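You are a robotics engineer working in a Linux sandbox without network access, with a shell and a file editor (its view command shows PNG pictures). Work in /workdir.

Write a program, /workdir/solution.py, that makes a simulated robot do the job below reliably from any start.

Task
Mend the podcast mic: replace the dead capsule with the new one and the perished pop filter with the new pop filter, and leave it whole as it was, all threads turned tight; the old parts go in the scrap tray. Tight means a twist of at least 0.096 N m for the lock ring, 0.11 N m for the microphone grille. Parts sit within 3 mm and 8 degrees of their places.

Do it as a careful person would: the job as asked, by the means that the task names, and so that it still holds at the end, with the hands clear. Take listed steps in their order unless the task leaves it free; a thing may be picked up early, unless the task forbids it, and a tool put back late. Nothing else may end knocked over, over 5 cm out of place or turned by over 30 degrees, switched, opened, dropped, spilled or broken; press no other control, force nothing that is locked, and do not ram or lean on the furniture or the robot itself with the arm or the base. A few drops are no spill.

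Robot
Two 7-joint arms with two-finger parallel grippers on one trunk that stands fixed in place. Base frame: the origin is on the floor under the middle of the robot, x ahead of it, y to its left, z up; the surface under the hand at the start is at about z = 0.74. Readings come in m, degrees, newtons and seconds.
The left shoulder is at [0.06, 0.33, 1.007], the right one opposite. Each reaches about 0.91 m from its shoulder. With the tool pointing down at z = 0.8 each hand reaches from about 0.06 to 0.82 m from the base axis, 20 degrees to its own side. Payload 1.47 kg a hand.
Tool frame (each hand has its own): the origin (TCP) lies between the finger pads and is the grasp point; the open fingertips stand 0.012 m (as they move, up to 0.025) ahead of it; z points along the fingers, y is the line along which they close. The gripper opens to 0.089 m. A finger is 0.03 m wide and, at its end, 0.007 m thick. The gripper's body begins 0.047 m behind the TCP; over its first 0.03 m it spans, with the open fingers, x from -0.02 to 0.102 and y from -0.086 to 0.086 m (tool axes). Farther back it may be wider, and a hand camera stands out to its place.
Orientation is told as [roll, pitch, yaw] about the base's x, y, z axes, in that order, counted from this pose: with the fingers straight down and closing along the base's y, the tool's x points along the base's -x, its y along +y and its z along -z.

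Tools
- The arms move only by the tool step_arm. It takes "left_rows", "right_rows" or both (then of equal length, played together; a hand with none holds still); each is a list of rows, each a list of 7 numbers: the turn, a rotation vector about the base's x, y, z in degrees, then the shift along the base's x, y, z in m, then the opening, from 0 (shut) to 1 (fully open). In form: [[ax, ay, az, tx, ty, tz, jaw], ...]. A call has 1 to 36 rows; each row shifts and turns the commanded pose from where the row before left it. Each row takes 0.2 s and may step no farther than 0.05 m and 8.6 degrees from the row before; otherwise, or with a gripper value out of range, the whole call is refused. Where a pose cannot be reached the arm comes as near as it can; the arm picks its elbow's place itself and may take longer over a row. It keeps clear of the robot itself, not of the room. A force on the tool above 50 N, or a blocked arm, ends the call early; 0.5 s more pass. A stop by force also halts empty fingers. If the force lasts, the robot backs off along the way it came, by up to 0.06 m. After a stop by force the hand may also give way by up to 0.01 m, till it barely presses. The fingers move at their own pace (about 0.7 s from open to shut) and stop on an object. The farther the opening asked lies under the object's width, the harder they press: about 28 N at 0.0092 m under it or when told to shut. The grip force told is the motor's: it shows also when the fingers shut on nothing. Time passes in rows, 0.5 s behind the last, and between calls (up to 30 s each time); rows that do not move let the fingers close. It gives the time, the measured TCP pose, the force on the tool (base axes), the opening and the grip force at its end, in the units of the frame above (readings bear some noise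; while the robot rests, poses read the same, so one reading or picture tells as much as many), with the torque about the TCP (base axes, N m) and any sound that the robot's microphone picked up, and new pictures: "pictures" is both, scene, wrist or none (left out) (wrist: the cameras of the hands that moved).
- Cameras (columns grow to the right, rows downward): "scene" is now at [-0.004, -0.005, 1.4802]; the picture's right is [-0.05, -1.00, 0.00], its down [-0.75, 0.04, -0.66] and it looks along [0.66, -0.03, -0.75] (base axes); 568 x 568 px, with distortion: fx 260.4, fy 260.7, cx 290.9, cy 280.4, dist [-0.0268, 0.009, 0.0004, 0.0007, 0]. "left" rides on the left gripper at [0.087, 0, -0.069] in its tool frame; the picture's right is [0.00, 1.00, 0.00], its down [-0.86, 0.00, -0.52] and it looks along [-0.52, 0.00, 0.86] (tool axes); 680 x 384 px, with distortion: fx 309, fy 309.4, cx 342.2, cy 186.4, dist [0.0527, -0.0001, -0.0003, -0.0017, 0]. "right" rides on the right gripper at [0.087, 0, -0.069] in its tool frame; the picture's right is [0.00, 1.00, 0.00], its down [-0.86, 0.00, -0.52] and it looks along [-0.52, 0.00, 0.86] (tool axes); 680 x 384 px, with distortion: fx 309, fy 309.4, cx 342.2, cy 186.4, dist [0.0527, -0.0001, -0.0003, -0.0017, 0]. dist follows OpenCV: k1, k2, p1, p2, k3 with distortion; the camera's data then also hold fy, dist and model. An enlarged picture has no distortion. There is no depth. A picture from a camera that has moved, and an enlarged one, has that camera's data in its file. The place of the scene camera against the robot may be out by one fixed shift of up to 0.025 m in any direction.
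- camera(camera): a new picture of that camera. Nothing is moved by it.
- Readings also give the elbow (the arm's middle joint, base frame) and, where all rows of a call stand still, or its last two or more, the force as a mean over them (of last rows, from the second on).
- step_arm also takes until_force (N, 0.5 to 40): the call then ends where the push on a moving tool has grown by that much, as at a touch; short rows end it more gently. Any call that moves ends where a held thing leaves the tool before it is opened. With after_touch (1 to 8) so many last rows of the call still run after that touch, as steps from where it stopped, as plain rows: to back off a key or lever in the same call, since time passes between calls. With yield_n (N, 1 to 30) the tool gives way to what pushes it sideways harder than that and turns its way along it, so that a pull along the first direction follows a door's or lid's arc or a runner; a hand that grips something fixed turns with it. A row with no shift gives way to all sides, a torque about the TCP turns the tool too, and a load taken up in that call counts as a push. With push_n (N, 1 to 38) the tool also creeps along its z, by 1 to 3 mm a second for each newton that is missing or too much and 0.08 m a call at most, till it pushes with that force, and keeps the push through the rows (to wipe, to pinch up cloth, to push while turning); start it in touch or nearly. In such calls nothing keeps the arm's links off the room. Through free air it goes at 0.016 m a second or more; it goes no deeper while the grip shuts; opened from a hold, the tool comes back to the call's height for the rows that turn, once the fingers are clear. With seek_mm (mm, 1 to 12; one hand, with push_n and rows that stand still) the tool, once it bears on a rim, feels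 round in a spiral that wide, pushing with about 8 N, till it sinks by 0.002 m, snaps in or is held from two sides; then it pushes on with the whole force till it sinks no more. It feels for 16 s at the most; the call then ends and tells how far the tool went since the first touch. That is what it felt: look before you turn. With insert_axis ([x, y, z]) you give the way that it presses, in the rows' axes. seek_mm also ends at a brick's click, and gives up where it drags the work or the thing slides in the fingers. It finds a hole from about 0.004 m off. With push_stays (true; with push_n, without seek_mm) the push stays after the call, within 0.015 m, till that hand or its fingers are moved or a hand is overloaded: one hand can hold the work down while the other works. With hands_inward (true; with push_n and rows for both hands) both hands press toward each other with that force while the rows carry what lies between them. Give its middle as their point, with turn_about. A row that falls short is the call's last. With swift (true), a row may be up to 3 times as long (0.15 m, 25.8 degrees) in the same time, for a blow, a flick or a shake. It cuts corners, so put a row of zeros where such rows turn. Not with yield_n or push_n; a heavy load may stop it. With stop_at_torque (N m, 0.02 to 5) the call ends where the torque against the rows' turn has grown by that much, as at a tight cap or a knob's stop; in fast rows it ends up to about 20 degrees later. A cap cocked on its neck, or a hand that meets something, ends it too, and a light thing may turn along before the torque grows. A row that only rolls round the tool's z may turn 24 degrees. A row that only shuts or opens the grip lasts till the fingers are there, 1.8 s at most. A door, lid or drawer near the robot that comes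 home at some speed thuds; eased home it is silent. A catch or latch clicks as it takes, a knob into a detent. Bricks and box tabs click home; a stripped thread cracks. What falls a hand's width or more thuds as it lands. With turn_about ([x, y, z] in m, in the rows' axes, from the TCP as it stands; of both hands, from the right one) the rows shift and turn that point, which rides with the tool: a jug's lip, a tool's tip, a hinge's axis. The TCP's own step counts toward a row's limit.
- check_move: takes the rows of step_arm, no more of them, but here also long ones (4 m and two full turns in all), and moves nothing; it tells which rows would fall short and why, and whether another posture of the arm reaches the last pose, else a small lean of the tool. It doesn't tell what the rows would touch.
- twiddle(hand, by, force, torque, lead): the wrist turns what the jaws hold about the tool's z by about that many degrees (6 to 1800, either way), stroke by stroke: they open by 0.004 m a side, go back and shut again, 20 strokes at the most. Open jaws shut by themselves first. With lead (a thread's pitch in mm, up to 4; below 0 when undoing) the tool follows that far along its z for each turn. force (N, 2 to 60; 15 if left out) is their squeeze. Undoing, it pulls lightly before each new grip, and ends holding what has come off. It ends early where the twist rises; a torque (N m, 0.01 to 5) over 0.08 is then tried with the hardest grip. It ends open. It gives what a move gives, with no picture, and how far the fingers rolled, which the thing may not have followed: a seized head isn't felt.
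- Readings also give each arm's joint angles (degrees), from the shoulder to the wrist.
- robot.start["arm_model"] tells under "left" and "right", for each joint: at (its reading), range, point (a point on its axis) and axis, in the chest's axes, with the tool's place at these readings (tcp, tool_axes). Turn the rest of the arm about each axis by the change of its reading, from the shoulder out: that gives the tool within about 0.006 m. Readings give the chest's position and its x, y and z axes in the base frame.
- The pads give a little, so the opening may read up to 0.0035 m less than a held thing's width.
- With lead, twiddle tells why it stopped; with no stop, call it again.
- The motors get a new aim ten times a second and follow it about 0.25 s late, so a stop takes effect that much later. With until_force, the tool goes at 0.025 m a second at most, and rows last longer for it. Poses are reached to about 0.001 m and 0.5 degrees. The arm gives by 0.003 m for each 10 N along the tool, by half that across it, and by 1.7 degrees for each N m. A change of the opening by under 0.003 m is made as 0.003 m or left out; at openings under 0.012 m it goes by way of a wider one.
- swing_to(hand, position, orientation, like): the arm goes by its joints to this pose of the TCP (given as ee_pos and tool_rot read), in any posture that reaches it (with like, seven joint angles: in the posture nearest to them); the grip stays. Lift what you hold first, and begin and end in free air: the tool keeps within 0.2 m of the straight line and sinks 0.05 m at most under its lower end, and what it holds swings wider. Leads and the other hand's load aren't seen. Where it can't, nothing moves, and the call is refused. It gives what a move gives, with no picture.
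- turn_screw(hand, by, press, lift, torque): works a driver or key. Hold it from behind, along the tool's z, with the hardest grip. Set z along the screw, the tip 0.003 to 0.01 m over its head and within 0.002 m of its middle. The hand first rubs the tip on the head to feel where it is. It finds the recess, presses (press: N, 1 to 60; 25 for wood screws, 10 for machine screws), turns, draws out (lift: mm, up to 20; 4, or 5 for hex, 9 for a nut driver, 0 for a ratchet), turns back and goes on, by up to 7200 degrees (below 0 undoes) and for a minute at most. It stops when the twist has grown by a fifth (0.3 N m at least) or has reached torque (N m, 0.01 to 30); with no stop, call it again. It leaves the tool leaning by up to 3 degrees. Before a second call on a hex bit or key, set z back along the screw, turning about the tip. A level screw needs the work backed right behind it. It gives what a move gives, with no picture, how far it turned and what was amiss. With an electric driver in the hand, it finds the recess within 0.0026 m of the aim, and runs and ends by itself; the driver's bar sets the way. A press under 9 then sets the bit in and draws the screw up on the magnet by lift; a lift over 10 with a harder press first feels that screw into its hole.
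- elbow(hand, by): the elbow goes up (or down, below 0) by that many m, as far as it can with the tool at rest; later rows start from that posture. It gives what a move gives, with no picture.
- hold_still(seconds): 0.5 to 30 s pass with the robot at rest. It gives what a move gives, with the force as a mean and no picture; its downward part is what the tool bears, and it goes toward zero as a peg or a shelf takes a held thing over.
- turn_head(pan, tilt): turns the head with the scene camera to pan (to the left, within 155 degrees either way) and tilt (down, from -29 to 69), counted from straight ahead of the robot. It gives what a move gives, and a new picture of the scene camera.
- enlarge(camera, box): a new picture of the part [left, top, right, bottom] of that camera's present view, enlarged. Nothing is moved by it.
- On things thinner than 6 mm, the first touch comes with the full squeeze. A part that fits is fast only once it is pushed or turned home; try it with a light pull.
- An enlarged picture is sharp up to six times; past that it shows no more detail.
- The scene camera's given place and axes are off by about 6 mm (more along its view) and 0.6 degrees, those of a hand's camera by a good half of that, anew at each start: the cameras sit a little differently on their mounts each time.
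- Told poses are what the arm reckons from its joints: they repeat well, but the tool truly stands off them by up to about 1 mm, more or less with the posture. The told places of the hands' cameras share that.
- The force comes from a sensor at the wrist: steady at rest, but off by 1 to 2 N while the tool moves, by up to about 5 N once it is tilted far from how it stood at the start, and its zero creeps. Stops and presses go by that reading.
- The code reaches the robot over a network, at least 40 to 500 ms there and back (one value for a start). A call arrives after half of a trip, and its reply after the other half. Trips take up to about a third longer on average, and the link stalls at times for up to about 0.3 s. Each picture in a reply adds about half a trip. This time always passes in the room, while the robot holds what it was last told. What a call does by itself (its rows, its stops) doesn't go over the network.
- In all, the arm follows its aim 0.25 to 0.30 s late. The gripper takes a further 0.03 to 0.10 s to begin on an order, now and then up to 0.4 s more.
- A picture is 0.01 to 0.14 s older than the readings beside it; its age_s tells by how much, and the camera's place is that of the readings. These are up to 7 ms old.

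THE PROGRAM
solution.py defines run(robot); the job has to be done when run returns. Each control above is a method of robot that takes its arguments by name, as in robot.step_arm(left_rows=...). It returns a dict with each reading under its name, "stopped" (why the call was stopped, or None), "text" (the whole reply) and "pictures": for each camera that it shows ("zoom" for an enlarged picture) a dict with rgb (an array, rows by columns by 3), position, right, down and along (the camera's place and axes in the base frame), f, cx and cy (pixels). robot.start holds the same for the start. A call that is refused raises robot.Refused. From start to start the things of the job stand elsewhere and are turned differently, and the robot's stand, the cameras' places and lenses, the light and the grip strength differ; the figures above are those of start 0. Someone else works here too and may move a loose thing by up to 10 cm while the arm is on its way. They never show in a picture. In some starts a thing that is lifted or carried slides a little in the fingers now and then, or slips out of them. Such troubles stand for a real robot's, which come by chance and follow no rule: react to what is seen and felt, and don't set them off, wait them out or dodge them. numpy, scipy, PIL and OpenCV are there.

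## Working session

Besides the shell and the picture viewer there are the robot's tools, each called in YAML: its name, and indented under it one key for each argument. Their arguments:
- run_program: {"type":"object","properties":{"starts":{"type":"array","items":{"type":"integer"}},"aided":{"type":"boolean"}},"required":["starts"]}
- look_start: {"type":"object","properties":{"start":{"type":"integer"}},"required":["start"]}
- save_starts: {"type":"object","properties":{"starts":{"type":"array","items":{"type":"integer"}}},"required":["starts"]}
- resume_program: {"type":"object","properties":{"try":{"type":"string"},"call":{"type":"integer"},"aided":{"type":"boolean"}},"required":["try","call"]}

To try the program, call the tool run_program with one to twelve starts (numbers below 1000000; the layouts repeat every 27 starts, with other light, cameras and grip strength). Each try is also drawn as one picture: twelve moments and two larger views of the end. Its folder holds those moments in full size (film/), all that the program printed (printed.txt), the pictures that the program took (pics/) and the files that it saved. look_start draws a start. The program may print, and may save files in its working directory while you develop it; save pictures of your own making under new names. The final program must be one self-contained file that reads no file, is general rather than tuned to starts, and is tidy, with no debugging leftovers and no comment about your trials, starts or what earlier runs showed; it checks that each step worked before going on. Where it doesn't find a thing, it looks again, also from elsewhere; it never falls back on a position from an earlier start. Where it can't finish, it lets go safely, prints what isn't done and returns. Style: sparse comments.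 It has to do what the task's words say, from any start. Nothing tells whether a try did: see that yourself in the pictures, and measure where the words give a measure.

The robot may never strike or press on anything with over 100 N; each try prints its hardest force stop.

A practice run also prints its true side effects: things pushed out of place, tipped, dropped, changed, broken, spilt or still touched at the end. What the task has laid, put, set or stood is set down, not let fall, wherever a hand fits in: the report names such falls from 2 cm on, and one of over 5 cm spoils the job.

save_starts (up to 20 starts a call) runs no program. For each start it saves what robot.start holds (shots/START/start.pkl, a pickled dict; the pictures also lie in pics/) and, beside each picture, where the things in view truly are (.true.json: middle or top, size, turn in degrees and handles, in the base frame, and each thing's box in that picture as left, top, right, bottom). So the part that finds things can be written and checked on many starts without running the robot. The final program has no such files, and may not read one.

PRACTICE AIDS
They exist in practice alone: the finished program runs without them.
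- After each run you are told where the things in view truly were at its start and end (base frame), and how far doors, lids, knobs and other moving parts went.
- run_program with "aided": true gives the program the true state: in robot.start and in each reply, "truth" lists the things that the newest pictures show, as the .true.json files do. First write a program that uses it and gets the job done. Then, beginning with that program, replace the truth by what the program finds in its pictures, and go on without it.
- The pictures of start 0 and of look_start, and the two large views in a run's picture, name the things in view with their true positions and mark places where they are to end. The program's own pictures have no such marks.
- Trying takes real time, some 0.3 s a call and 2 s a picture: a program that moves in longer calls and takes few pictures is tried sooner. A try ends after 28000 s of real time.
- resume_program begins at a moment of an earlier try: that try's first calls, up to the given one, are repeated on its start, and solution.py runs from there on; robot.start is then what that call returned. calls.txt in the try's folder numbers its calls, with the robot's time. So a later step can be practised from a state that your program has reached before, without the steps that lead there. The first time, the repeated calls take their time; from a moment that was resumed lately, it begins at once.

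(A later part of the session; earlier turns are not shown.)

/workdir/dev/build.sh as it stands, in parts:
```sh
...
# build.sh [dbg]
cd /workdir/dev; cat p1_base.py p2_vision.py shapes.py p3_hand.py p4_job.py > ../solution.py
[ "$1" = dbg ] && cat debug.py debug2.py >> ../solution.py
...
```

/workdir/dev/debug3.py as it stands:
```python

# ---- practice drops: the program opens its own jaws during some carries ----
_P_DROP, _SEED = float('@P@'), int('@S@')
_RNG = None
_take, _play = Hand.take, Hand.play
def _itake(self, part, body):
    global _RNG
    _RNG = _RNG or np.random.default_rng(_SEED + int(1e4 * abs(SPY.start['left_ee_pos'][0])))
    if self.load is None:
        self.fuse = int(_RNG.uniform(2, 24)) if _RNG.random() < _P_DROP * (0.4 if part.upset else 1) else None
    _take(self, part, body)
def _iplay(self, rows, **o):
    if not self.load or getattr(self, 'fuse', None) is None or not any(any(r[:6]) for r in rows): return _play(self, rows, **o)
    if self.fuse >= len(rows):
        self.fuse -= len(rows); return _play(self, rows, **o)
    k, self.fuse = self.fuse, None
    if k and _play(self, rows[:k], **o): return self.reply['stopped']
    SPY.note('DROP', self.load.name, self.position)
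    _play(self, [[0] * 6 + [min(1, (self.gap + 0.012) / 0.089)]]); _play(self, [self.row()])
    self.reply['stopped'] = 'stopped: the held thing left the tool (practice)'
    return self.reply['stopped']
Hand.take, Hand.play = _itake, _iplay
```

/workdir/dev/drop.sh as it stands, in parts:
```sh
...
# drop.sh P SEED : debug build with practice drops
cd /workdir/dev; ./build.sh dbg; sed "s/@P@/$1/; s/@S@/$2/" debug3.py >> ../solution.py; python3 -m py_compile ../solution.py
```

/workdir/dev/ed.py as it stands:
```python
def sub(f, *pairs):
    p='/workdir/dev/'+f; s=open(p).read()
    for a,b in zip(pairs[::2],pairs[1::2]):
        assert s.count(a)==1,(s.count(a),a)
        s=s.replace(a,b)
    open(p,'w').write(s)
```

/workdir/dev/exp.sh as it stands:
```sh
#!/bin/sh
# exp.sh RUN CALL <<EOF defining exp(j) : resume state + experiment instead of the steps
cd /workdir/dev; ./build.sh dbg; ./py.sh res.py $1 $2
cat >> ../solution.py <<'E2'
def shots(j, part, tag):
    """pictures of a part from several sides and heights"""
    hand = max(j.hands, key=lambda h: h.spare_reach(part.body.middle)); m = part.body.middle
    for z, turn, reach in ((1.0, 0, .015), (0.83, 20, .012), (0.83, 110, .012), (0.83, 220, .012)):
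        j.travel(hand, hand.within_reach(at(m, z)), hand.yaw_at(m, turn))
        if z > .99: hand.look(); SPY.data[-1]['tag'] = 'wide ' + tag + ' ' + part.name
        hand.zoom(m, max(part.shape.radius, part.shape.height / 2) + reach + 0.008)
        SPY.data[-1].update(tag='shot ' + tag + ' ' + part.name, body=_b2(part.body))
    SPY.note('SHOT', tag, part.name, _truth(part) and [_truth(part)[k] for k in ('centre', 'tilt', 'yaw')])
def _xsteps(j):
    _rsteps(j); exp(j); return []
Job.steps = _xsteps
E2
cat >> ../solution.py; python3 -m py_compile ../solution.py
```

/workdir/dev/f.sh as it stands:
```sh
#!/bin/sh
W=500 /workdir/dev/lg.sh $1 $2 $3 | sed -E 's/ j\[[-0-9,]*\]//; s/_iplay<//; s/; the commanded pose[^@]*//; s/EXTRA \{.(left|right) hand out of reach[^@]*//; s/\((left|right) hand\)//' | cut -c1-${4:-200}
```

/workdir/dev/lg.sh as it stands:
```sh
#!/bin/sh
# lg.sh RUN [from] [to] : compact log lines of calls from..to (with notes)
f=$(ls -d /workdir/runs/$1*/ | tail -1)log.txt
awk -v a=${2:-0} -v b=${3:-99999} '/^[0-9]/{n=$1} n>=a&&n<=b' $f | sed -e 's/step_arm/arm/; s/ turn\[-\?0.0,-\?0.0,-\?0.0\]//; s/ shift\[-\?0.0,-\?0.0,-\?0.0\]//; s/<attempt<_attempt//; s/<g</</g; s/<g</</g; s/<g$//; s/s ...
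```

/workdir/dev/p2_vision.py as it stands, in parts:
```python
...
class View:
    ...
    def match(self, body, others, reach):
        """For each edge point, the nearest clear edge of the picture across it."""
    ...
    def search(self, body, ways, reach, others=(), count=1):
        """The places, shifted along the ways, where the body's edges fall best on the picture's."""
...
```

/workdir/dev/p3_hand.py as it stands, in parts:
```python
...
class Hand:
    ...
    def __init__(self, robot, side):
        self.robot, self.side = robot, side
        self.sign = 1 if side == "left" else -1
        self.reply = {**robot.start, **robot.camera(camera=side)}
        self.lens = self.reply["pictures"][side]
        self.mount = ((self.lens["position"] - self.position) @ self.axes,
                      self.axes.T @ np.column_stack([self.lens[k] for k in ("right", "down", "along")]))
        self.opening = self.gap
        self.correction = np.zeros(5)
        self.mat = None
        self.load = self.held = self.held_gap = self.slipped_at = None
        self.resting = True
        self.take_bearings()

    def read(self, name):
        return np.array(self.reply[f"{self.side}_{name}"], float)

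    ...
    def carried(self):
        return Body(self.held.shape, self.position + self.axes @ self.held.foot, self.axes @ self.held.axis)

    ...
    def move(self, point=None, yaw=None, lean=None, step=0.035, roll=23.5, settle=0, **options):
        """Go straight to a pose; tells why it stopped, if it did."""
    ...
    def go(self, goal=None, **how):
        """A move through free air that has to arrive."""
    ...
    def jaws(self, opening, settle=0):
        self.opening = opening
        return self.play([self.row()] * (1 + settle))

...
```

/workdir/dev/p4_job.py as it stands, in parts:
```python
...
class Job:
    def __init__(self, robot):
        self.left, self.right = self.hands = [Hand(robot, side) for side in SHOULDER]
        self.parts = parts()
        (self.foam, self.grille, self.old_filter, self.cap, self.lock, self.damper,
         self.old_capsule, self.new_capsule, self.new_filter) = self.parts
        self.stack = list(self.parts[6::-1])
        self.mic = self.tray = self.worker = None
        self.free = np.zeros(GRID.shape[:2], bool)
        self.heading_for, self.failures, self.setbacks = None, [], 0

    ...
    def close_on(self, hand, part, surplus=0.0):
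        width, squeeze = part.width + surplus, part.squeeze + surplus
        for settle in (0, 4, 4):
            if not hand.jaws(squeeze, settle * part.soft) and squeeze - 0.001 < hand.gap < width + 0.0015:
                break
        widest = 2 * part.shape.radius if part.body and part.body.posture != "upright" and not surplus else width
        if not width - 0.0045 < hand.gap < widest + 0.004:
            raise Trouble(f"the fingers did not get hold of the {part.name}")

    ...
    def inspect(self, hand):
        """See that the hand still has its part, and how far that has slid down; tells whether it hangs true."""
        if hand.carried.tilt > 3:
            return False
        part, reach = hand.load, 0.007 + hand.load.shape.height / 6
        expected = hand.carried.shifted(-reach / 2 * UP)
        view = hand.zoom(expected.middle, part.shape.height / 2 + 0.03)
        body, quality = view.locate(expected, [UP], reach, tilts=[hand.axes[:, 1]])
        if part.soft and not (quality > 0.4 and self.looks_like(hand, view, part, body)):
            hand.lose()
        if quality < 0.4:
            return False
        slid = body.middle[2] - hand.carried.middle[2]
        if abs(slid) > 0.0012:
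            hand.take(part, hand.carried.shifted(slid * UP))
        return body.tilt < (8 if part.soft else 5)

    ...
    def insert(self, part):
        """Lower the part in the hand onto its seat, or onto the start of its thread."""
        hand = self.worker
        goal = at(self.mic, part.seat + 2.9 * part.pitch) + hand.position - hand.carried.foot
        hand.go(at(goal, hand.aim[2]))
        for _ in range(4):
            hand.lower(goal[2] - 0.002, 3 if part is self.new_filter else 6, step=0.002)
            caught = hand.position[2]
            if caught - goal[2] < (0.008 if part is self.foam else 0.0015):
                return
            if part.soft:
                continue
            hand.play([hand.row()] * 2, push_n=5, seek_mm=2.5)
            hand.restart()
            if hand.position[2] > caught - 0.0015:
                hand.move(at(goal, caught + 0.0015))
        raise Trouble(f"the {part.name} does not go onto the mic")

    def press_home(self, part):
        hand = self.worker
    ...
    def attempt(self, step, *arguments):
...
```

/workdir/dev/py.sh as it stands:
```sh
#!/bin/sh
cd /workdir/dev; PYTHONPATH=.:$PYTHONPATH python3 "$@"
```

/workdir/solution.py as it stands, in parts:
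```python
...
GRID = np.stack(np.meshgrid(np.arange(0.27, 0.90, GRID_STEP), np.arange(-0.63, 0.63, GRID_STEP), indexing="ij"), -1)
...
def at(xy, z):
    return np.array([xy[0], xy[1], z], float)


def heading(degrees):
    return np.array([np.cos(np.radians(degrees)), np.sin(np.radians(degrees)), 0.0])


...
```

```bash
cd /workdir/dev; ./f.sh 069 308 368 250
```

```text
308 564.7 arm L n5 shift[0.0,0.0,125.6] jaw0.0210 -> p[0.5567,0.1833,0.9118] r[-0.3,0.2,9.0] F[0.0,-0.1,-0.3] M[0.07,-0.02,0.0] gap0.0268 g16.6 @move<go<fly<travel<go_over_mic
309 566.8 arm L n7 turn[0.0,-0.0,-16.5] shift[96.1,-104.1,13.2] jaw0.0210 -> p[0.6532,0.079,0.925] r[0.0,0.2,-7.3] F[-0.1,0.0,-0.7] M[0.05,-0.01,0.02] gap0.0268 g16.4 @move<go<fly<travel<go_over_mic
310 566.8 enlarge L box=[160,18,525,225] pic85 @zoom<go_over_mic<put_on
# MIC [0.6528, 0.0786] true [0.652, 0.078, 0.795] yaw -47.0 q0.95 d[-0.5, -0.4, 0.0] t0.0
311 566.8 enlarge L box=[188,162,501,339] pic86 @zoom<inspect<put_on
# INSPECT resonator cap True held [-0.1, 0.0, 26.1] err[0.2, -0.0, 0.2] tilt0 q0.94 d[0.0, -0.0, 4.1] t0.3
312 568.9 arm L n2 shift[-0.2,-0.2,0.0] jaw0.0210 -> p[0.6532,0.0791,0.9248] r[0.0,0.2,-7.3] F[-0.1,0.0,-0.4] M[0.04,-0.02,0.01] gap0.0268 g16.2 @move<go<insert<put_on
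313 573.4 arm L n19 shift[0.0,0.0,-34.6] jaw0.0210 until_force=6 -> p[0.6528,0.0776,0.8975] r[0.0,0.2,-7.3] F[-0.3,-0.2,-0.6] M[0.06,-0.04,0.01] gap0.0264 g15.5 STOP row 19 : the force on the tool changed by as much as was asked
314 579.1 arm L n2 jaw0.0210 push_n=5 seek_mm=2.5 -> p[0.6512,0.0788,0.8923] r[-0.1,-0.8,-7.1] F[-0.3,-0.2,-0.2] M[0.05,-0.07,0.01] gap0.0264 g16.4 STOP row 2 : it sank and bears again,or is held from two sides@in
315 580.3 arm L n2 turn[0.2,0.8,0.0] shift[0.0,0.0,-1.9] jaw0.0210 until_force=6 -> p[0.6514,0.0786,0.8921] r[0.2,-0.2,-7.1] F[-0.1,-0.2,0.4] M[0.03,-0.02,0.01] gap0.0264 g15.8 @move<lower<insert<put_on
316 581.4 arm L n1 jaw0.0430 -> p[0.6514,0.0784,0.8912] r[0.1,0.2,-7.1] F[0.0,-0.1,-0.1] M[0.04,-0.03,0.02] gap0.0428 g0.0 @jaws<put_on<_attempt2
317 582.6 arm L n2 shift[1.6,-0.2,33.5] jaw0.0430 -> p[0.6533,0.0778,0.9252] r[0.0,0.0,-7.1] F[0.0,0.0,-0.4] M[0.01,-0.01,0.0] gap0.0428 g0.0 @move<go<put_on<_attempt2
318 582.6 enlarge L box=[215,135,475,282] pic87 @zoom<seen_on_mic<put_on
# ONMIC resonator cap -0.0008 err[0.8, 0.6, -0.4] tilt0 q0.94 d[-0.0, -0.4, -3.8] t0.0 | col[0.13, -0.02, -0.16, 0.06] n40 True
# ==== STEP put_on new pop filter t 582.6 call 319
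319 586.4 arm L n13 turn[0.0,0.0,22.1] shift[-253.2,302.0,105.1] jaw0.0430 -> p[0.3996,0.3805,1.0301] r[-0.2,0.1,15.1] F[0.3,-0.1,-0.2] M[0.04,0.03,0.0] gap0.0428 g0.0 @move<go<fly<rest<travel<find
320 589.2 arm R n10 turn[-0.1,-0.0,17.2] shift[173.0,208.7,-29.8] jaw0.0396 -> p[0.573,-0.1708,0.9991] r[0.0,0.2,2.3] F[0.2,0.1,0.6] M[-0.01,0.02,0.01] gap0.0396 g0.1 @move<go<fly<travel<find<trace
321 589.2 camera R pic88 @look<spot<find<trace<put_on<attempt
322 589.2 enlarge R box=[296,185,411,250] pic89 @zoom<sight<spot<find<trace
# SIGHT new pop filter True upright 0 [0.7179, -0.1478, 0.755] err[-2.1, 1.2, 0.0] tilt0 q0.81 d[-0.9, -0.4, 0.0] t0.0 | REC upright q0.81 e7.4 | col[-0.28, 0.41, -0.46, 0.02] n43 True
323 596.7 arm R n6 turn[0.0,-0.0,-11.7] shift[145.0,23.5,-85.9] jaw0.0520 -> p[0.7179,-0.1482,0.9143] r[0.2,0.3,-9.6] F[0.3,0.0,0.0] M[0.0,0.03,0.01] gap0.0516 g0.0 @move<go<fly<travel<pick<fetch
324 598.4 arm R n4 shift[0.0,0.1,-77.0] jaw0.0520 -> p[0.7176,-0.1479,0.8376] r[0.2,0.3,-9.6] F[-0.2,0.3,0.2] M[-0.04,-0.03,0.01] gap0.0516 g0.2 @move<go<fly<travel<pick<fetch
325 600.8 arm R n3 shift[0.0,0.0,-12.1] jaw0.0520 until_force=6 -> p[0.7178,-0.1471,0.8245] r[-0.3,0.1,-9.6] F[0.0,0.5,0.5] M[-0.07,-0.01,0.01] gap0.0516 g0.1 @move<go<fly<travel<pick<fetch
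326 600.8 enlarge R box=[201,116,471,268] pic90 @zoom<sight<pick<fetch<put_on
# SIGHT new pop filter True upright 0 [0.7191, -0.1478, 0.755] err[-0.9, 1.2, 0.0] tilt0 q0.96 d[1.2, -0.1, 0.0] t0.0
327 604.3 arm R n11 shift[1.3,-0.2,-49.9] jaw0.0520 until_force=5 -> p[0.7199,-0.1477,0.7748] r[-0.3,0.1,-9.6] F[-0.1,0.2,0.9] M[-0.02,-0.02,0.0] gap0.0516 g0.0 @move<lower<pick<fetch<put_on<attempt
328 604.3 enlarge R box=[187,181,482,347] pic91 @zoom<sight<pick<fetch<put_on
# SIGHT new pop filter True upright 0 [0.7191, -0.1481, 0.755] err[-0.9, 0.9, 0.0] tilt0 q0.94 d[0.0, -0.2, 0.0] t0.0
329 605.9 arm R n1 jaw0.0346 -> p[0.7198,-0.1478,0.7748] r[0.2,0.2,-9.6] F[0.2,0.2,0.2] M[-0.02,0.03,0.0] gap0.0348 g0.4 @jaws<close_on<pick<fetch<put_on<attempt
330 607.3 arm R n3 shift[0.0,0.0,20.0] jaw0.0346 -> p[0.7192,-0.1476,0.7946] r[0.2,0.2,-9.7] F[0.0,0.4,0.4] M[-0.05,-0.02,0.0] gap0.0348 g0.2 @move<go<pick<fetch<put_on<attempt
331 609.2 arm R n5 shift[0.0,0.0,122.7] jaw0.0346 -> p[0.7192,-0.1482,0.9164] r[-0.2,-0.2,-9.6] F[0.3,0.7,-0.3] M[-0.09,0.03,0.0] gap0.0348 g0.4 @move<go<fly<travel<set_down<park
332 611.5 arm R n8 turn[0.0,0.0,16.6] shift[-166.6,126.9,0.2] jaw0.0346 -> p[0.5524,-0.0203,0.9177] r[0.2,-0.2,6.9] F[0.0,0.2,0.3] M[-0.03,-0.01,0.01] gap0.0348 g0.5 @move<go<fly<travel<set_down<park
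333 611.5 camera R pic92 @look<set_down<park<fetch<put_on
334 611.5 enlarge R box=[151,150,519,358] pic93 @zoom<inspect<set_down<park
# INSPECT new pop filter True held [0.5, -0.0, 28.8] err[-1.1, 0.7, -0.1] tilt0 q0.91 d[-0.1, -0.0, 4.8] t0.4 | col[-0.37, 0.48, -0.59, 0.02] n32 True
335 614.0 arm R n4 shift[0.0,0.0,-76.8] jaw0.0346 -> p[0.5534,-0.0208,0.8414] r[0.2,-0.2,6.8] F[0.3,0.6,1.0] M[-0.07,0.02,0.0] gap0.0348 g0.3 @move<go<set_down<park<fetch
336 618.2 arm R n17 shift[0.0,0.0,-76.0] jaw0.0346 until_force=3 -> p[0.5529,-0.0205,0.7651] r[0.2,-0.2,6.8] F[0.3,0.1,0.9] M[-0.02,-0.04,0.01] gap0.0348 g0.6 @move<lower<set_down<park<fetch
337 619.3 arm R n1 jaw0.0480 -> p[0.5527,-0.0205,0.7649] r[0.2,-0.2,6.8] F[-0.3,0.2,0.4] M[-0.01,-0.06,0.01] gap0.048 g0.0 @jaws<set_down<park<fetch<put_on
338 620.7 arm R n3 shift[0.0,0.0,50.0] jaw0.0480 -> p[0.5525,-0.0209,0.8148] r[0.2,-0.2,6.8] F[0.0,0.5,0.5] M[-0.06,-0.01,0.0] gap0.048 g0.0 @move<go<set_down<park<fetch
339 620.7 enlarge R box=[221,130,453,261] pic94 @zoom<sight<set_down<park
# SIGHT new pop filter True upright 0 [0.5519, -0.0203, 0.749] err[-1.1, 0.7, 0.0] tilt0 q0.96 d[-0.5, 0.2, 0.0] t0.0
340 622.7 arm R n4 shift[0.0,0.0,99.0] jaw0.0480 -> p[0.5523,-0.0212,0.9131] r[0.1,0.1,6.8] F[0.0,-0.1,0.2] M[0.02,-0.01,0.0] gap0.048 g0.0 @move<go<fly<rest<travel<pick
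341 626.3 arm R n14 turn[-0.0,-0.0,-22.1] shift[-152.6,-359.1,116.2] jaw0.0480 -> p[0.3996,-0.3804,1.0296] r[0.0,0.0,-14.9] F[0.2,0.4,0.3] M[-0.05,0.02,0.0] gap0.048 g0.1 @move<go<fly<rest<travel<pick
342 630.1 arm L n14 turn[0.1,-0.0,-25.5] shift[152.1,-400.5,-116.1] jaw0.0520 -> p[0.5522,-0.021,0.9134] r[0.1,0.0,-10.6] F[-0.1,-0.2,-0.1] M[0.04,-0.04,0.02] gap0.0516 g0.1 @move<go<fly<travel<pick<fetch
343 631.6 arm L n4 shift[-0.1,0.2,-76.8] jaw0.0520 -> p[0.5523,-0.0201,0.8369] r[0.0,-0.1,-10.6] F[-0.4,-0.3,0.0] M[0.06,-0.08,0.0] gap0.052 g0.0 @move<go<fly<travel<pick<fetch
344 633.5 arm L n3 shift[-0.1,-0.1,-18.0] jaw0.0520 until_force=6 -> p[0.5523,-0.0198,0.8191] r[0.0,-0.1,-10.6] F[0.0,-0.3,-0.1] M[0.08,-0.01,0.0] gap0.0516 g0.0 @move<go<fly<travel<pick<fetch
345 633.5 enlarge L box=[214,118,471,263] pic96 @zoom<sight<pick<fetch<put_on
# SIGHT new pop filter True upright 0 [0.553, -0.0206, 0.749] err[0.0, 0.4, 0.0] tilt0 q0.98 d[1.1, -0.3, 0.0] t0.0
346 636.9 arm L n11 shift[1.1,-0.4,-50.0] jaw0.0520 until_force=5 -> p[0.5529,-0.0208,0.7694] r[0.0,-0.1,-10.6] F[0.1,-0.3,-0.2] M[0.08,0.0,0.02] gap0.0516 g0.0 @move<lower<pick<fetch<put_on<attempt
347 636.9 enlarge L box=[207,182,482,337] pic97 @zoom<sight<pick<fetch<put_on
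# SIGHT new pop filter True upright 0 [0.5526, -0.0209, 0.749] err[-0.4, 0.1, 0.0] tilt0 q0.97 d[-0.4, -0.3, 0.0] t0.0
348 638.5 arm L n1 jaw0.0346 -> p[0.553,-0.0209,0.7699] r[0.0,-0.1,-10.6] F[0.0,-0.2,0.6] M[0.06,-0.01,0.02] gap0.0332 g0.9 @jaws<close_on<pick<fetch<put_on<attempt
349 640.3 arm L n5 jaw0.0346 -> p[0.553,-0.0209,0.7696] r[0.0,-0.1,-10.6] F[-0.1,-0.2,1.7] M[0.07,-0.02,0.03] gap0.0332 g0.8 @jaws<close_on<pick<fetch<put_on<attempt
350 642.0 arm L n5 jaw0.0346 -> p[0.553,-0.0209,0.7696] r[0.0,-0.1,-10.6] F[0.1,-0.2,1.7] M[0.07,-0.02,0.03] gap0.0332 g1.0 @jaws<close_on<pick<fetch<put_on<attempt
351 643.4 arm L n3 shift[0.0,0.0,20.0] jaw0.0346 -> p[0.5534,-0.0203,0.789] r[0.0,-0.1,-10.6] F[-0.2,-0.1,-0.5] M[0.04,-0.04,0.0] gap0.0332 g0.9 @move<go<pick<fetch<put_on<attempt
352 645.1 arm L n5 shift[0.0,0.0,129.5] jaw0.0346 -> p[0.5528,-0.0202,0.918] r[0.0,0.0,-10.6] F[0.0,0.3,-1.1] M[0.0,-0.02,0.0] gap0.0332 g1.7 @move<go<fly<travel<go_over_mic
353 647.1 arm L n6 turn[0.0,0.0,2.5] shift[99.8,99.1,6.6] jaw0.0346 -> p[0.6532,0.0793,0.9252] r[-0.1,0.2,-8.0] F[-0.1,-0.4,-0.2] M[0.09,-0.04,0.01] gap0.0332 g1.2 @move<go<fly<travel<go_over_mic
354 647.1 enlarge L box=[159,18,525,225] pic98 @zoom<go_over_mic<put_on
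# MIC [0.6527, 0.0785] true [0.652, 0.078, 0.795] yaw -47.0 q0.95 d[-0.3, -0.2, 0.0] t0.0
355 647.1 enlarge L box=[172,152,517,347] pic99 @zoom<inspect<put_on
# INSPECT new pop filter True held [0.4, 0.0, 29.6] err[-0.3, 0.3, -0.4] tilt0 q0.68 d[-0.2, 0.0, 5.1] t1.3 | col[-0.36, 0.45, -0.8, 0.03] n32 True
356 649.1 arm L n2 shift[0.4,-0.2,0.0] jaw0.0346 -> p[0.653,0.0779,0.9255] r[-0.1,0.1,-8.0] F[0.0,-0.3,-0.3] M[0.07,-0.02,0.01] gap0.0332 g0.7 @move<go<insert<put_on
357 652.7 arm L n18 shift[0.0,0.0,-32.5] jaw0.0346 until_force=3 -> p[0.6538,0.0782,0.9052] r[-0.1,0.2,-8.0] F[0.0,-0.1,-0.7] M[0.04,-0.01,0.01] gap0.0328 g0.2 STOP row 14 : the force on the tool changed by as much as was asked
358 654.5 arm L n8 turn[0.1,-0.2,-0.0] shift[0.0,0.0,-12.6] jaw0.0346 until_force=3 -> p[0.6538,0.0782,0.9025] r[0.1,-0.3,-8.0] F[0.2,-0.3,-0.3] M[0.06,0.02,0.02] gap0.0336 g3.3 STOP row 5 : the force on the tool changed by as much as was asked
359 656.0 arm L n6 turn[-0.1,0.3,-0.0] shift[0.0,0.0,-9.9] jaw0.0346 until_force=3 -> p[0.6534,0.0784,0.9029] r[-0.1,0.1,-8.0] F[0.0,-0.5,-0.5] M[0.1,-0.01,0.0] gap0.0336 g2.5 STOP row 4 : the force on the tool changed by as much as was asked
360 657.9 arm L n7 turn[0.1,-0.1,-0.0] shift[0.0,0.0,-10.3] jaw0.0346 until_force=3 -> p[0.6532,0.0782,0.8978] r[-0.1,0.2,-8.0] F[-0.1,-0.3,0.1] M[0.06,-0.03,0.01] gap0.034 g3.1 STOP row 6 : the force on the tool changed by as much as was asked
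361 657.9 enlarge L box=[172,152,517,347] pic100 @zoom<inspect<recover
# !! inspect raised the new pop filter slipped out of the fingers
362 659.5 arm L n1 jaw0.0460 -> p[0.6532,0.0781,0.8985] r[-0.1,0.1,-8.0] F[0.0,-0.3,0.1] M[0.08,-0.03,0.01] gap0.0456 g0.2 @jaws<recover<_attempt2
363 660.8 arm L n3 turn[0.1,-0.2,-0.0] shift[0.0,0.0,16.1] jaw0.0460 -> p[0.6532,0.0788,0.9147] r[0.5,-0.2,-8.0] F[0.1,-0.4,-0.4] M[0.08,-0.01,0.0] gap0.0456 g0.1 @move<recover<_attempt2
364 662.8 arm L n6 turn[0.0,0.0,-12.4] shift[-100.2,-99.1,86.1] jaw0.0460 -> p[0.5525,-0.0211,1.0006] r[0.5,0.0,-20.4] F[-0.4,-0.2,-0.4] M[0.05,-0.07,0.01] gap0.0456 g0.0 @move<go<fly<travel<find<trace
365 662.8 camera L pic101 @look<spot<find<trace<put_on<attempt
366 662.8 enlarge L box=[462,205,575,269] pic102 @zoom<sight<spot<find<trace
# SIGHT new pop filter False upright 0 [0.813, 0.138, 0.749] err[159.0, 60.0, -131.0] tilt15 q0.75 d[-0.1, 0.0, -5.0] t1.1 | col[0.02, 0.01, -0.71, 0.04] n36 False | q0.30 d[-17.0, -11.5, 0.0] t0.0 | REC upright q0.30 e-0.1
367 672.0 arm L n15 turn[-0.4,0.1,35.4] shift[-152.6,401.1,29.5] jaw0.0460 -> p[0.3998,0.3806,1.0302] r[-0.2,-0.2,15.0] F[-0.1,-0.3,-0.5] M[0.09,-0.03,0.01] gap0.0456 g0.1 @move<go<fly<rest<travel<find
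368 673.2 elbow R by=0.3 -> p[0.4003,-0.3799,1.0297] r[-0.1,0.0,-14.9] F[0.3,-0.1,0.2] M[0.02,0.04,0.0] gap0.048 g0.0 @raise_elbow<fly<travel<find<trace<put_on
```

```bash
cd /workdir; grep -hE 'jaw0.0346 ->.*@jaws<close_on' runs/05*/log.txt runs/06*/log.txt -B0 | sed -E 's/.* (L|R) (n[0-9]+) .*gap([0-9.]+) g([0-9.]+).*(STOP)?.*@jaws<close_on<([a-z_]+).*/\1 \6 gap\3/' | sort | uniq -c; echo; grep -hE 'jaw0.0554 ->.*@jaws<close_on' runs/05*/log.txt runs/06*/log.txt | sed -E 's/.* (L|R) (n[0-9]+) .*gap([0-9.]+) g([0-9.]+).*(STOP)?.*@jaws<close_on<([a-z_]+).*/\1 \6 gap\3/' | sort | uniq -c; echo; for f in runs/05*/log.txt runs/06*/log.txt; do grep -HE 'jaw0.0346 ->.*gap0.03(2|3[0-9]|5[5-9]|6).*@jaws<close_on|jaw0.0554 ->.*gap0.05([0-3]|4[0-4]|6[4-9]|7).*@jaws<close_on' $f | sed -E 's/ turn.*shift[^ ]*//; s/ r\[[^ ]*//; s/ M\[[^ ]*//; s/ j\[[^ ]*//' | cut -c6-220; done
```

```text
     43 --
      1 L pick gap0.0313
      1 L pick gap0.0315
      3 L pick gap0.0332
      1 L pick gap0.0343
      2 L pick gap0.0344
      4 L pick gap0.0348
      1 L pick gap0.0351
      1 L pick gap0.0352
      1 L pick gap0.0353
      1 L pick gap0.0354
      1 L pick gap0.0357
      1 L pull_off gap0.0343
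      3 L pull_off gap0.0344
      1 R pick gap0.0313
      1 R pick gap0.0333
      3 R pick gap0.0343
      3 R pick gap0.0344
      3 R pick gap0.0348
      4 R pick gap0.0352
      1 R pick gap0.0353
      1 R pick gap0.0354
      2 R pick gap0.0356
      1 R pull_off gap0.0344
      1 R pull_off gap0.0347
      2 R pull_off gap0.0348
      1 R pull_off gap0.0349
      3 R pull_off gap0.0352
      1 R pull_off gap0.0359

      1 L pick gap0.0551
      1 L pick gap0.0557
      1 L pick gap0.0559
      1 L pick gap0.0561
      1 L pull_off gap0.0552
      2 L pull_off gap0.0553
      1 L pull_off gap0.0558
      1 R pick gap0.0554
      1 R pick gap0.0556
      2 R pick gap0.0557
      1 R pick gap0.0559
      1 R pick gap0.056
      1 R pick gap0.0561
      3 R pull_off gap0.0552
      1 R pull_off gap0.0553
      1 R pull_off gap0.0554
      2 R pull_off gap0.0555
      2 R pull_off gap0.0556

062_start16/log.txt:87 151.7 step_arm R n1 jaw0.0346 -> p[0.5249,-0.0634,0.8973] F[-0.1,0.1,0.3] gap0.0359 g3.2 @jaws<close_on<pull_off<take_off<attempt<_attempt
062_start16/log.txt:337 562.6 step_arm R n1 jaw0.0346 -> p[0.4814,-0.3992,0.7755] F[-0.8,-0.1,2.9] gap0.0333 g2.0 @jaws<close_on<pick<fetch<put_on<attempt
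063_start18/log.txt:208 385.8 step_arm L n1 jaw0.0346 -> p[0.5308,0.0258,0.7693] F[0.0,0.2,0.2] gap0.0357 g0.1 STOP stopped in row 1 (left hand): the held thing left the tool; the commanded pose is now the measured 
067_start19/log.txt:392 1108.6 step_arm R n1 jaw0.0346 -> p[0.5544,-0.3525,0.775] F[-0.7,0.9,-0.2] gap0.0356 g1.2 EXTRA {'stops so far': '1,the hardest at 50 N'} @jaws<close_on<pick<fetch<attempt<_attempt
067_start19/log.txt:505 1304.5 step_arm R n5 jaw0.0346 -> p[0.4565,-0.0724,0.7687] F[-0.6,0.6,-0.5] gap0.0356 g1.3 EXTRA {'stops so far': '1,the hardest at 50 N'} @jaws<close_on<pick<fetch<again<attempt
069_start23/log.txt:348 638.5 step_arm L n1 jaw0.0346 -> p[0.553,-0.0209,0.7699] F[0.0,-0.2,0.6] gap0.0332 g0.9 @jaws<close_on<pick<fetch<put_on<attempt
069_start23/log.txt:349 640.3 step_arm L n5 jaw0.0346 -> p[0.553,-0.0209,0.7696] F[-0.1,-0.2,1.7] gap0.0332 g0.8 @jaws<close_on<pick<fetch<put_on<attempt
069_start23/log.txt:350 642.0 step_arm L n5 jaw0.0346 -> p[0.553,-0.0209,0.7696] F[0.1,-0.2,1.7] gap0.0332 g1.0 @jaws<close_on<pick<fetch<put_on<attempt
```

```bash
cd /workdir; for f in runs/05*/log.txt runs/06*/log.txt; do grep -v '^#' $f | grep -v enlarge | grep -E -B1 -A3 'jaw0.0346 ->.*gap0.03(1|2|3[0-9]).*@jaws<close_on' | sed -E "s/ turn\[[^ ]*//; s/ r\[[^ ]*//; s/ M\[[^ ]*//; s/ j\[[^ ]*//; s/^/$(basename $(dirname $f)) /; s/; the commanded[^@]*//" | cut -c1-230; done
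```

```text
062_start15 326 679.3 step_arm L n11 shift[-0.2,1.2,-49.9] jaw0.0520 until_force=5 -> p[0.5674,-0.0979,0.769] F[0.4,-0.2,0.0] gap0.0521 g0.0 @move<lower<pick<fetch<put_on<attempt
062_start15 328 681.5 step_arm L n1 shift[0.0,0.0,0.0] jaw0.0346 -> p[0.5673,-0.0979,0.7696] F[0.4,-0.5,0.3] gap0.0315 g17.9 @jaws<close_on<pick<fetch<put_on<attempt
062_start15 329 682.5 step_arm L n3 shift[0.0,0.0,20.0] jaw0.0346 -> p[0.5673,-0.098,0.7745] F[0.3,-0.1,-0.3] gap0.0355 g0.7 STOP stopped in row 1 (left hand): the held thing left the tool@move<go<pick<fetch<put_on<attempt
062_start15 330 684.3 step_arm L n4 shift[0.1,0.5,14.5] jaw0.0346 -> p[0.568,-0.0977,0.7895] F[0.4,-0.1,-0.2] gap0.0355 g1.1 @move<go<pick<fetch<put_on<attempt
062_start15 331 686.4 step_arm L n5 shift[0.0,0.0,129.1] jaw0.0346 -> p[0.5672,-0.0977,0.9179] F[0.4,0.0,-0.1] gap0.0355 g0.5 @move<go<fly<travel<go_over_mic<g
062_start16 335 560.9 step_arm R n12 shift[-0.1,-0.1,-50.0] jaw0.0520 until_force=5 -> p[0.4814,-0.3988,0.7752] F[0.3,0.2,0.3] gap0.0521 g0.1 @move<lower<pick<fetch<put_on<attempt
062_start16 337 562.6 step_arm R n1 shift[0.0,0.0,0.0] jaw0.0346 -> p[0.4814,-0.3992,0.7755] F[-0.8,-0.1,2.9] gap0.0333 g2.0 @jaws<close_on<pick<fetch<put_on<attempt
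062_start16 338 563.6 step_arm R n3 shift[0.0,0.0,20.0] jaw0.0346 -> p[0.481,-0.399,0.7886] F[0.2,0.2,0.0] gap0.0329 g0.7 STOP stopped in row 3 (right hand): the held thing left the tool@move<go<pick<fetch<put_on<attempt
062_start16 339 564.7 step_arm R n2 shift[0.3,-0.2,6.4] jaw0.0346 -> p[0.4809,-0.399,0.795] F[0.1,0.0,0.1] gap0.0329 g0.8 @move<go<pick<fetch<put_on<attempt
062_start16 340 566.4 step_arm R n5 shift[0.0,0.0,123.4] jaw0.0346 -> p[0.4809,-0.3987,0.9182] F[0.4,-0.1,0.4] gap0.0333 g0.9 @move<go<fly<travel<go_over_mic<g
063_start18 205 382.9 step_arm L n11 shift[-0.4,-0.6,-49.8] jaw0.0520 until_force=5 -> p[0.5307,0.0258,0.7683] F[0.0,0.3,0.2] gap0.0517 g0.1 @move<lower<pick<fetch<scrap<attempt
063_start18 207 385.0 step_arm L n1 shift[0.0,0.0,0.0] jaw0.0346 -> p[0.5308,0.0258,0.7694] F[0.2,0.1,0.4] gap0.0313 g14.1 @jaws<close_on<pick<fetch<scrap<attempt
063_start18 208 385.8 step_arm L n1 shift[0.0,0.0,0.0] jaw0.0346 -> p[0.5308,0.0258,0.7693] F[0.0,0.2,0.2] gap0.0357 g0.1 STOP stopped in row 1 (left hand): the held thing left the tool@jaws<close_on<pick<fetch<scrap<attempt
063_start18 209 387.3 step_arm L n3 shift[0.0,0.0,20.0] jaw0.0346 -> p[0.5308,0.0261,0.7888] F[0.0,0.2,-0.2] gap0.0357 g1.1 @move<go<pick<fetch<scrap<attempt
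063_start18 210 389.1 step_arm L n4 shift[0.0,0.0,102.6] jaw0.0346 -> p[0.5311,0.0262,0.8915] F[-0.4,0.2,0.1] gap0.0357 g1.1 @move<go<fly<travel<set_down<scrap
063_start18 --
063_start18 323 608.8 step_arm R n12 shift[0.0,0.0,-50.0] jaw0.0520 until_force=5 -> p[0.626,-0.3719,0.7749] F[0.0,0.5,0.1] gap0.0521 g0.1 @move<lower<pick<fetch<put_on<attempt
063_start18 325 610.8 step_arm R n1 shift[0.0,0.0,0.0] jaw0.0346 -> p[0.626,-0.3722,0.7755] F[-0.2,0.3,0.5] gap0.0313 g15.1 @jaws<close_on<pick<fetch<put_on<attempt
063_start18 326 611.6 step_arm R n1 shift[0.0,0.0,0.0] jaw0.0346 -> p[0.626,-0.3729,0.7753] F[-0.1,0.4,-0.1] gap0.0353 g1.0 STOP stopped in row 1 (right hand): the held thing left the tool@jaws<close_on<pick<fetch<put_on<attempt
063_start18 327 613.1 step_arm R n3 shift[0.0,0.0,20.0] jaw0.0346 -> p[0.6262,-0.3729,0.7957] F[0.0,0.3,-0.2] gap0.0353 g1.5 @move<go<pick<fetch<put_on<attempt
063_start18 328 615.8 step_arm R n5 shift[0.0,0.0,123.1] jaw0.0346 -> p[0.626,-0.3728,0.9171] F[-0.1,0.3,0.3] gap0.0353 g1.6 @move<go<fly<travel<go_over_mic<g
069_start23 346 636.9 step_arm L n11 shift[1.1,-0.4,-50.0] jaw0.0520 until_force=5 -> p[0.5529,-0.0208,0.7694] F[0.1,-0.3,-0.2] gap0.0516 g0.0 @move<lower<pick<fetch<put_on<attempt
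069_start23 348 638.5 step_arm L n1 shift[0.0,0.0,0.0] jaw0.0346 -> p[0.553,-0.0209,0.7699] F[0.0,-0.2,0.6] gap0.0332 g0.9 @jaws<close_on<pick<fetch<put_on<attempt
069_start23 349 640.3 step_arm L n5 shift[0.0,0.0,0.0] jaw0.0346 -> p[0.553,-0.0209,0.7696] F[-0.1,-0.2,1.7] gap0.0332 g0.8 @jaws<close_on<pick<fetch<put_on<attempt
069_start23 350 642.0 step_arm L n5 shift[0.0,0.0,0.0] jaw0.0346 -> p[0.553,-0.0209,0.7696] F[0.1,-0.2,1.7] gap0.0332 g1.0 @jaws<close_on<pick<fetch<put_on<attempt
069_start23 351 643.4 step_arm L n3 shift[0.0,0.0,20.0] jaw0.0346 -> p[0.5534,-0.0203,0.789] F[-0.2,-0.1,-0.5] gap0.0332 g0.9 @move<go<pick<fetch<put_on<attempt
069_start23 352 645.1 step_arm L n5 shift[0.0,0.0,129.5] jaw0.0346 -> p[0.5528,-0.0202,0.918] F[0.0,0.3,-1.1] gap0.0332 g1.7 @move<go<fly<travel<go_over_mic<g
069_start23 353 647.1 step_arm L n6 shift[99.8,99.1,6.6] jaw0.0346 -> p[0.6532,0.0793,0.9252] F[-0.1,-0.4,-0.2] gap0.0332 g1.2 @move<go<fly<travel<go_over_mic<g
```

```bash
cd /workdir; dev/py.sh - <<'E'
import re,glob,numpy as np
for d in sorted(glob.glob('/workdir/runs/06[1-9]*')):
    try: L=open(d+'/log.txt').read().split('\n')
    except: continue
    out=[];cur=None
    for l in L:
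        m=re.match(r'# ==== STEP put_on (.*) t ',l)
        if m: cur=m.group(1); out.append('\n   '+cur[-7:]+':')
        m=re.match(r'# MIC \[(.*?)\]',l)
        if m: mic=np.array(eval(m.group(1)))
        if l[:1].isdigit() and '<insert' in l or '@insert' in l:
            p=np.array(eval(re.search(r'-> p(\[.*?\])',l).group(1))); e=(p[:2]-mic)*1000
            k='S' if 'seek' in l else 'L' if 'until' in l else 'g'
            out.append(' %s(%.1f,%.1f,%.0f)'%(k,*e,p[2]*1000))
    if out: print(d[-11:],''.join(out).replace('\n   ',' | '))
E
```

```text
061_start12  | capsule: g(-0.3,0.1,925) L(0.3,0.4,880) | ng ring: g(1.2,-0.1,925) L(0.8,0.8,880) | ck ring: g(0.1,-0.1,925) L(0.2,0.8,888) S(0.7,0.9,873) L(0.5,0.8,873) | tor cap: g(0.2,-0.1,925) L(0.9,0.8,893) |  filter: g(-0.2,-0.1,925) L(0.0,0.8,894) | grille: g(0.4,-0.1,942) L(-0.2,-0.5,882) S(1.4,1.6,877) L(1.4,1.6,877) | dshield: g(0.2,0.8,933) L(0.7,0.4,873)
061_start13  | capsule: g(0.3,0.1,925) L(1.1,-0.2,880) | ng ring: g(0.2,0.4,925) L(0.3,0.1,879) | ck ring: g(-0.2,0.2,925) L(0.5,0.3,874) | tor cap: g(0.0,0.1,925) L(0.3,0.0,892) |  filter: g(0.0,0.3,924) L(0.5,-0.2,893) | grille: g(0.6,-0.1,941) L(0.4,0.1,876) | dshield: g(0.3,-0.6,933) L(1.5,-0.5,873)
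061_start14  | capsule: g(-0.4,0.1,925) L(0.0,-0.9,880) | ng ring: g(-0.2,-0.2,924) L(0.4,-0.1,879) | ck ring: g(0.2,-0.1,925) L(0.9,0.0,876) | tor cap: g(-0.2,-0.3,925) L(0.0,-0.2,893) |  filter: g(0.4,-0.8,925) L(1.0,-0.5,893) | grille: g(-0.2,0.2,942) L(-0.2,-0.6,877) | dshield: g(0.2,0.1,933) L(0.2,0.3,873)
061_start15  | capsule:
062_start15  | capsule: g(0.2,-0.1,925) L(0.0,-0.5,880) | ng ring: g(-0.3,0.0,925) L(-0.2,0.0,879) | ck ring: g(-0.4,-0.4,925) L(0.2,-0.5,877) S(0.2,-0.2,874) L(0.0,-0.2,874) | tor cap: g(-0.5,-0.3,925) L(-0.6,-0.2,893) |  filter: g(-0.1,-0.2,925) L(-0.4,-0.8,893) | grille: g(0.0,0.3,942) L(-0.2,-0.5,876) | dshield: g(0.8,-0.6,934) L(1.3,-0.2,876)
062_start16  | capsule: g(0.0,0.2,925) L(0.4,-0.4,892) S(0.4,0.2,880) L(0.6,-0.2,880) | ng ring: g(0.1,0.0,925) L(1.1,0.5,880) | ck ring: g(-1.0,0.2,925) L(-0.6,0.1,874) | tor cap: g(-1.0,0.1,925) L(0.1,0.3,892) |  filter: g(0.5,-0.3,925) L(0.9,0.0,905) L(1.0,0.0,903) L(1.3,0.2,903) L(1.2,0.1,902) g(-0.2,-0.1,925) L(0.6,0.4,892) | grille: g(0.6,0.5,942) L(0.4,-0.1,876) | dshield: g(0.1,0.0,933) L(0.4,0.1,874)
062_start17  | capsule: g(-0.3,0.0,925) L(0.0,0.1,880) | ng ring: g(-0.4,0.3,925) L(0.1,0.4,880) | ck ring:
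063_start17  | capsule: g(-0.7,0.1,924) L(-0.2,-0.3,880) | ng ring: g(0.0,-0.2,925) L(0.4,-0.4,880) | ck ring: g(-0.1,-0.1,925) L(0.8,0.0,876) S(1.0,-0.1,874) L(1.0,-0.1,874) | tor cap: g(0.8,0.2,925) L(0.3,0.4,893) |  filter: g(0.4,0.3,924) L(0.7,0.3,893) | grille: g(0.2,-0.3,942) L(0.4,-0.2,877) | dshield: g(0.1,0.6,932) L(0.2,0.3,872)
063_start18  | capsule: g(0.8,-0.6,925) L(0.5,0.1,891) S(-0.8,-0.8,880) L(-0.3,-0.5,880) | ng ring: g(-0.7,0.3,925) L(-0.1,0.3,880) | ck ring: g(0.2,0.7,925) L(0.6,0.4,877) S(-0.3,-0.3,874) L(-0.3,-0.3,874) | tor cap: g(-0.1,0.1,925) L(0.3,0.4,893) |  filter: g(1.0,-0.4,925) L(0.9,-0.6,893) | grille: g(-0.1,0.8,944) L(-0.4,-0.2,877) | dshield: g(0.7,-0.3,932) L(0.7,-0.2,873)
063_start19  | capsule: g(-0.3,0.0,925) L(0.1,0.2,880) | ng ring: g(-0.1,0.2,925) L(-0.1,0.5,880) | ck ring: g(0.2,-0.2,925) L(-0.2,-0.3,874) | tor cap: g(0.7,1.0,925) L(0.9,0.6,893) |  filter: g(-0.2,0.2,925) L(0.1,0.1,894) L(0.5,0.3,894) | grille: g(1.1,0.6,941) L(0.2,0.3,876) | dshield: g(0.0,-0.3,933) L(0.4,0.0,875)
/064_start6  | capsule: g(-0.2,-0.1,925) L(0.5,0.1,880) | ng ring: g(0.0,0.3,925) g(0.1,0.3,925) g(0.0,0.3,925)
/065_start1  | capsule: g(1.2,-0.2,925) L(1.5,0.1,892) S(-0.3,0.4,881) L(0.1,0.5,881) | ng ring: g(0.7,-0.2,925) L(0.8,-0.4,892) S(-1.4,0.7,879) L(-1.0,0.7,879) | ck ring: g(-1.3,0.1,925) L(-0.6,0.4,876) S(0.0,1.2,874) L(0.0,1.2,874) | tor cap: g(0.0,-0.4,925) L(0.4,0.0,893) |  filter: g(0.2,0.0,925) L(0.2,-0.1,893) | grille: g(-0.1,0.6,942) L(0.4,0.0,876) | dshield: g(0.4,-0.2,933) g(0.4,-0.3,934) g(0.3,-0.3,934) L(1.4,0.0,918) L(0.5,-0.5,916) L(-0.2,-0.5,915) L(0.2,0.2,915) g(-0.6,-0.4,933) g(-0.5,-0.4,933) g(-0.6,-0.5,934) L(-0.2,-0.4,915) L(-1.1,0.5,915) L(-1.0,0.4,915) L(-0.8,0.4,915) g(-0.1,0.0,932) L(0.0,0.0,872)
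/065_start6  | capsule: g(0.3,0.2,925) L(0.6,-0.2,880) | ng ring: g(0.4,-0.1,925) g(0.4,-0.2,925) g(-0.2,-0.6,925) L(0.5,-0.5,879) | ck ring: g(0.2,-0.1,926) L(0.8,-0.2,877) S(-0.2,0.2,875) L(-0.2,0.2,875) | tor cap: g(-0.1,0.1,925) L(0.7,-0.7,892) |  filter: g(0.5,0.6,925) L(1.2,-0.2,904) L(0.3,0.3,904) L(1.2,-0.2,902) L(0.5,-0.3,901) g(0.0,-0.2,924) L(0.1,-0.6,892) | grille: g(0.1,-0.1,942) L(-0.1,0.1,932) g(-0.1,0.1,932) g(-0.1,0.1,932) g(-0.3,0.0,942) L(-0.4,-0.3,876) | dshield: g(-0.5,-0.3,933) L(0.1,-0.4,876) L(-0.1,-0.1,876)
/065_start9  | capsule: g(-0.4,0.6,925) L(0.2,0.5,881) | ng ring: g(-0.1,0.1,925) L(0.2,0.0,879) | ck ring: g(0.3,0.2,925) L(0.2,-0.1,874) | tor cap: g(-0.2,-0.6,925) L(-0.1,-0.3,892) |  filter: g(0.0,-0.1,925) L(-0.1,-0.3,893) | grille: g(0.4,0.0,942) L(0.6,0.0,877) | dshield: g(-0.1,-0.4,932) g(-0.1,-0.4,932) g(-0.1,-0.4,932) L(0.4,0.3,915) L(0.7,0.3,914) L(0.0,0.1,914) L(0.1,0.0,915)
069_start23  | capsule: g(-0.3,-0.5,924) L(0.0,-0.5,881) | ng ring: g(0.0,0.4,926) L(0.6,0.8,880) | ck ring: g(0.4,0.0,925) L(0.6,-0.3,877) S(0.0,-0.5,874) L(0.0,-0.5,874) | tor cap: g(0.4,0.5,925) L(0.0,-1.0,898) S(-1.6,0.2,892) L(-1.4,0.0,892) |  filter: g(0.3,-0.6,926) L(1.1,-0.3,905) L(1.1,-0.3,902) L(0.7,-0.1,903) L(0.5,-0.3,898)
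```

```bash
cd /workdir/dev; cat > /tmp/e.py <<'E'
from ed import sub
import re
sub('p4_job.py',
'''        for settle in (0, 4, 4):
            if not hand.jaws(squeeze, settle * part.soft) and squeeze - 0.001 < hand.gap < width + 0.0015:
                break
''','''        hand.jaws(squeeze, settle=2 * part.soft)
        for _ in range(4):
            if not part.soft or -0.0008 < hand.gap - squeeze < 0.0013:
                break
            hand.jaws(squeeze + 0.007)  # the jaws can overshoot, and a soft part has to stay round
            hand.jaws(squeeze, settle=2)
''',
'''        if quality < 0.4:
            return False
        slid =''','''        if quality < 0.4:
            return False
        hand.slipped_at = hand.position
        slid =''',
'''        goal = at(self.mic, part.seat + 2.9 * part.pitch) + hand.position - hand.carried.foot
        hand.go(at(goal, hand.aim[2]))
        for _ in range(4):
''','''        goal = at(self.mic + self.felt, part.seat + 2.9 * part.pitch) + hand.position - hand.carried.foot
        hand.go(at(goal, hand.aim[2]))
        for side in (180, 60, -60, 0):
''',
'''            if part.soft:
                continue
''','''            if part.soft:
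                hand.move(at(hand.aim, caught + 0.003))
                hand.move(at(goal + 0.0012 * heading(side), hand.aim[2]))
                continue
''',
'''                hand.move(at(goal, caught + 0.0015))
''','''                hand.move(at(goal, caught + 0.0015))
            else:
                self.felt = self.felt + (hand.position - goal)[:2] / 2
''',
'''        self.free = np.zeros(GRID.shape[:2], bool)
''','''        self.felt = np.zeros(2)  # how far from where it is seen the mic's axis is found by touch
        self.free = np.zeros(GRID.shape[:2], bool)
''')
for f in ('p3_hand.py','p4_job.py','res.py','debug3.py'):
    s=open('/workdir/dev/'+f).read().replace('slipped_at','last_held'); open('/workdir/dev/'+f,'w').write(s)
E
./py.sh /tmp/e.py && ./build.sh && grep -n last_held ../solution.py; ./py.sh res.py 069
./exp.sh 069_start23 318 <<'EOF'
def exp(j):
    f = j.new_filter; f.body = None; f.upset = True; f.near = j.mic.copy()
    j.left.opening = j.left.gap; j.left.resting = False; j.right.resting = True
    for part in (f, j.grille, j.foam): j.attempt(j.put_on, part)
EOF
```

```text
1525 ../solution.py
621:        self.load = self.held = self.held_gap = self.last_held = None
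672:        self.load, self.held_gap, self.last_held = part, self.gap, self.position
677:        part.near, part.upset = self.last_held[:2], True
758:                self.last_held = self.position
1201:        hand.last_held = hand.position
{2: ('get_ready', []), 29: ('take_off', ['foam windshield']), 46: ('take_off', ['grille']), 100: ('take_off', ['perished pop filter']), 119: ('take_off', ['resonator cap']), 135: ('take_off', ['lock ring']), 168: ('take_off', ['damping ring']), 184: ('take_off', ['dead capsule']), 200: ('put_on', ['new capsule']), 239: ('put_on', ['damping ring']), 256: ('put_on', ['lock ring']), 298: ('put_on', ['resonator cap']), 318: ('put_on', ['new pop filter'])}
1643 ../solution.py
('put_on', ['new pop filter'])
```

resume_program:
  try: "069_start23"
  call: 363
  aided: true

```text
start 23: the program ran to its end; ended at 890 s after 123 calls; force stops 0; side effects: none; picture: runs/070_start23/film.png
truly, at the start (base frame, m): podcast mic middle [0.652, 0.078, 0.795], turned -46.0 degrees; new capsule middle [0.636, -0.26, 0.765], turned 6.0 degrees; new pop filter middle [0.72, -0.149, 0.755], turned -121.0 degrees; foam windshield middle [0.652, 0.078, 0.875], turned -46.0 degrees; microphone grille middle [0.652, 0.078, 0.86], turned -46.0 degrees; scrap top [0.658, 0.362, 0.744], turned -104.0 degrees
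truly, at the end (base frame, m): podcast mic middle [0.652, 0.078, 0.795], turned -47.0 degrees; resonator cap middle [0.652, 0.078, 0.872], turned -55.0 degrees; foam windshield middle [0.653, 0.078, 0.875], turned -67.0 degrees; lock ring middle [0.652, 0.078, 0.854], turned -97.0 degrees; microphone grille middle [0.652, 0.078, 0.86], turned 102.0 degrees; dead capsule middle [0.651, 0.332, 0.763], turned 7.0 degrees; perished pop filter middle [0.663, 0.385, 0.753], turned 12.0 degrees; scrap top [0.659, 0.362, 0.744], turned -104.0 degrees; scrap tray middle [0.659, 0.362, 0.752], turned -104.0 degrees; spares board middle [0.683, -0.211, 0.745], turned -94.0 degrees
Trouble: the new pop filter slipped out of the fingers
The mic is mended.
t 890 calls 124 cpu 32
```

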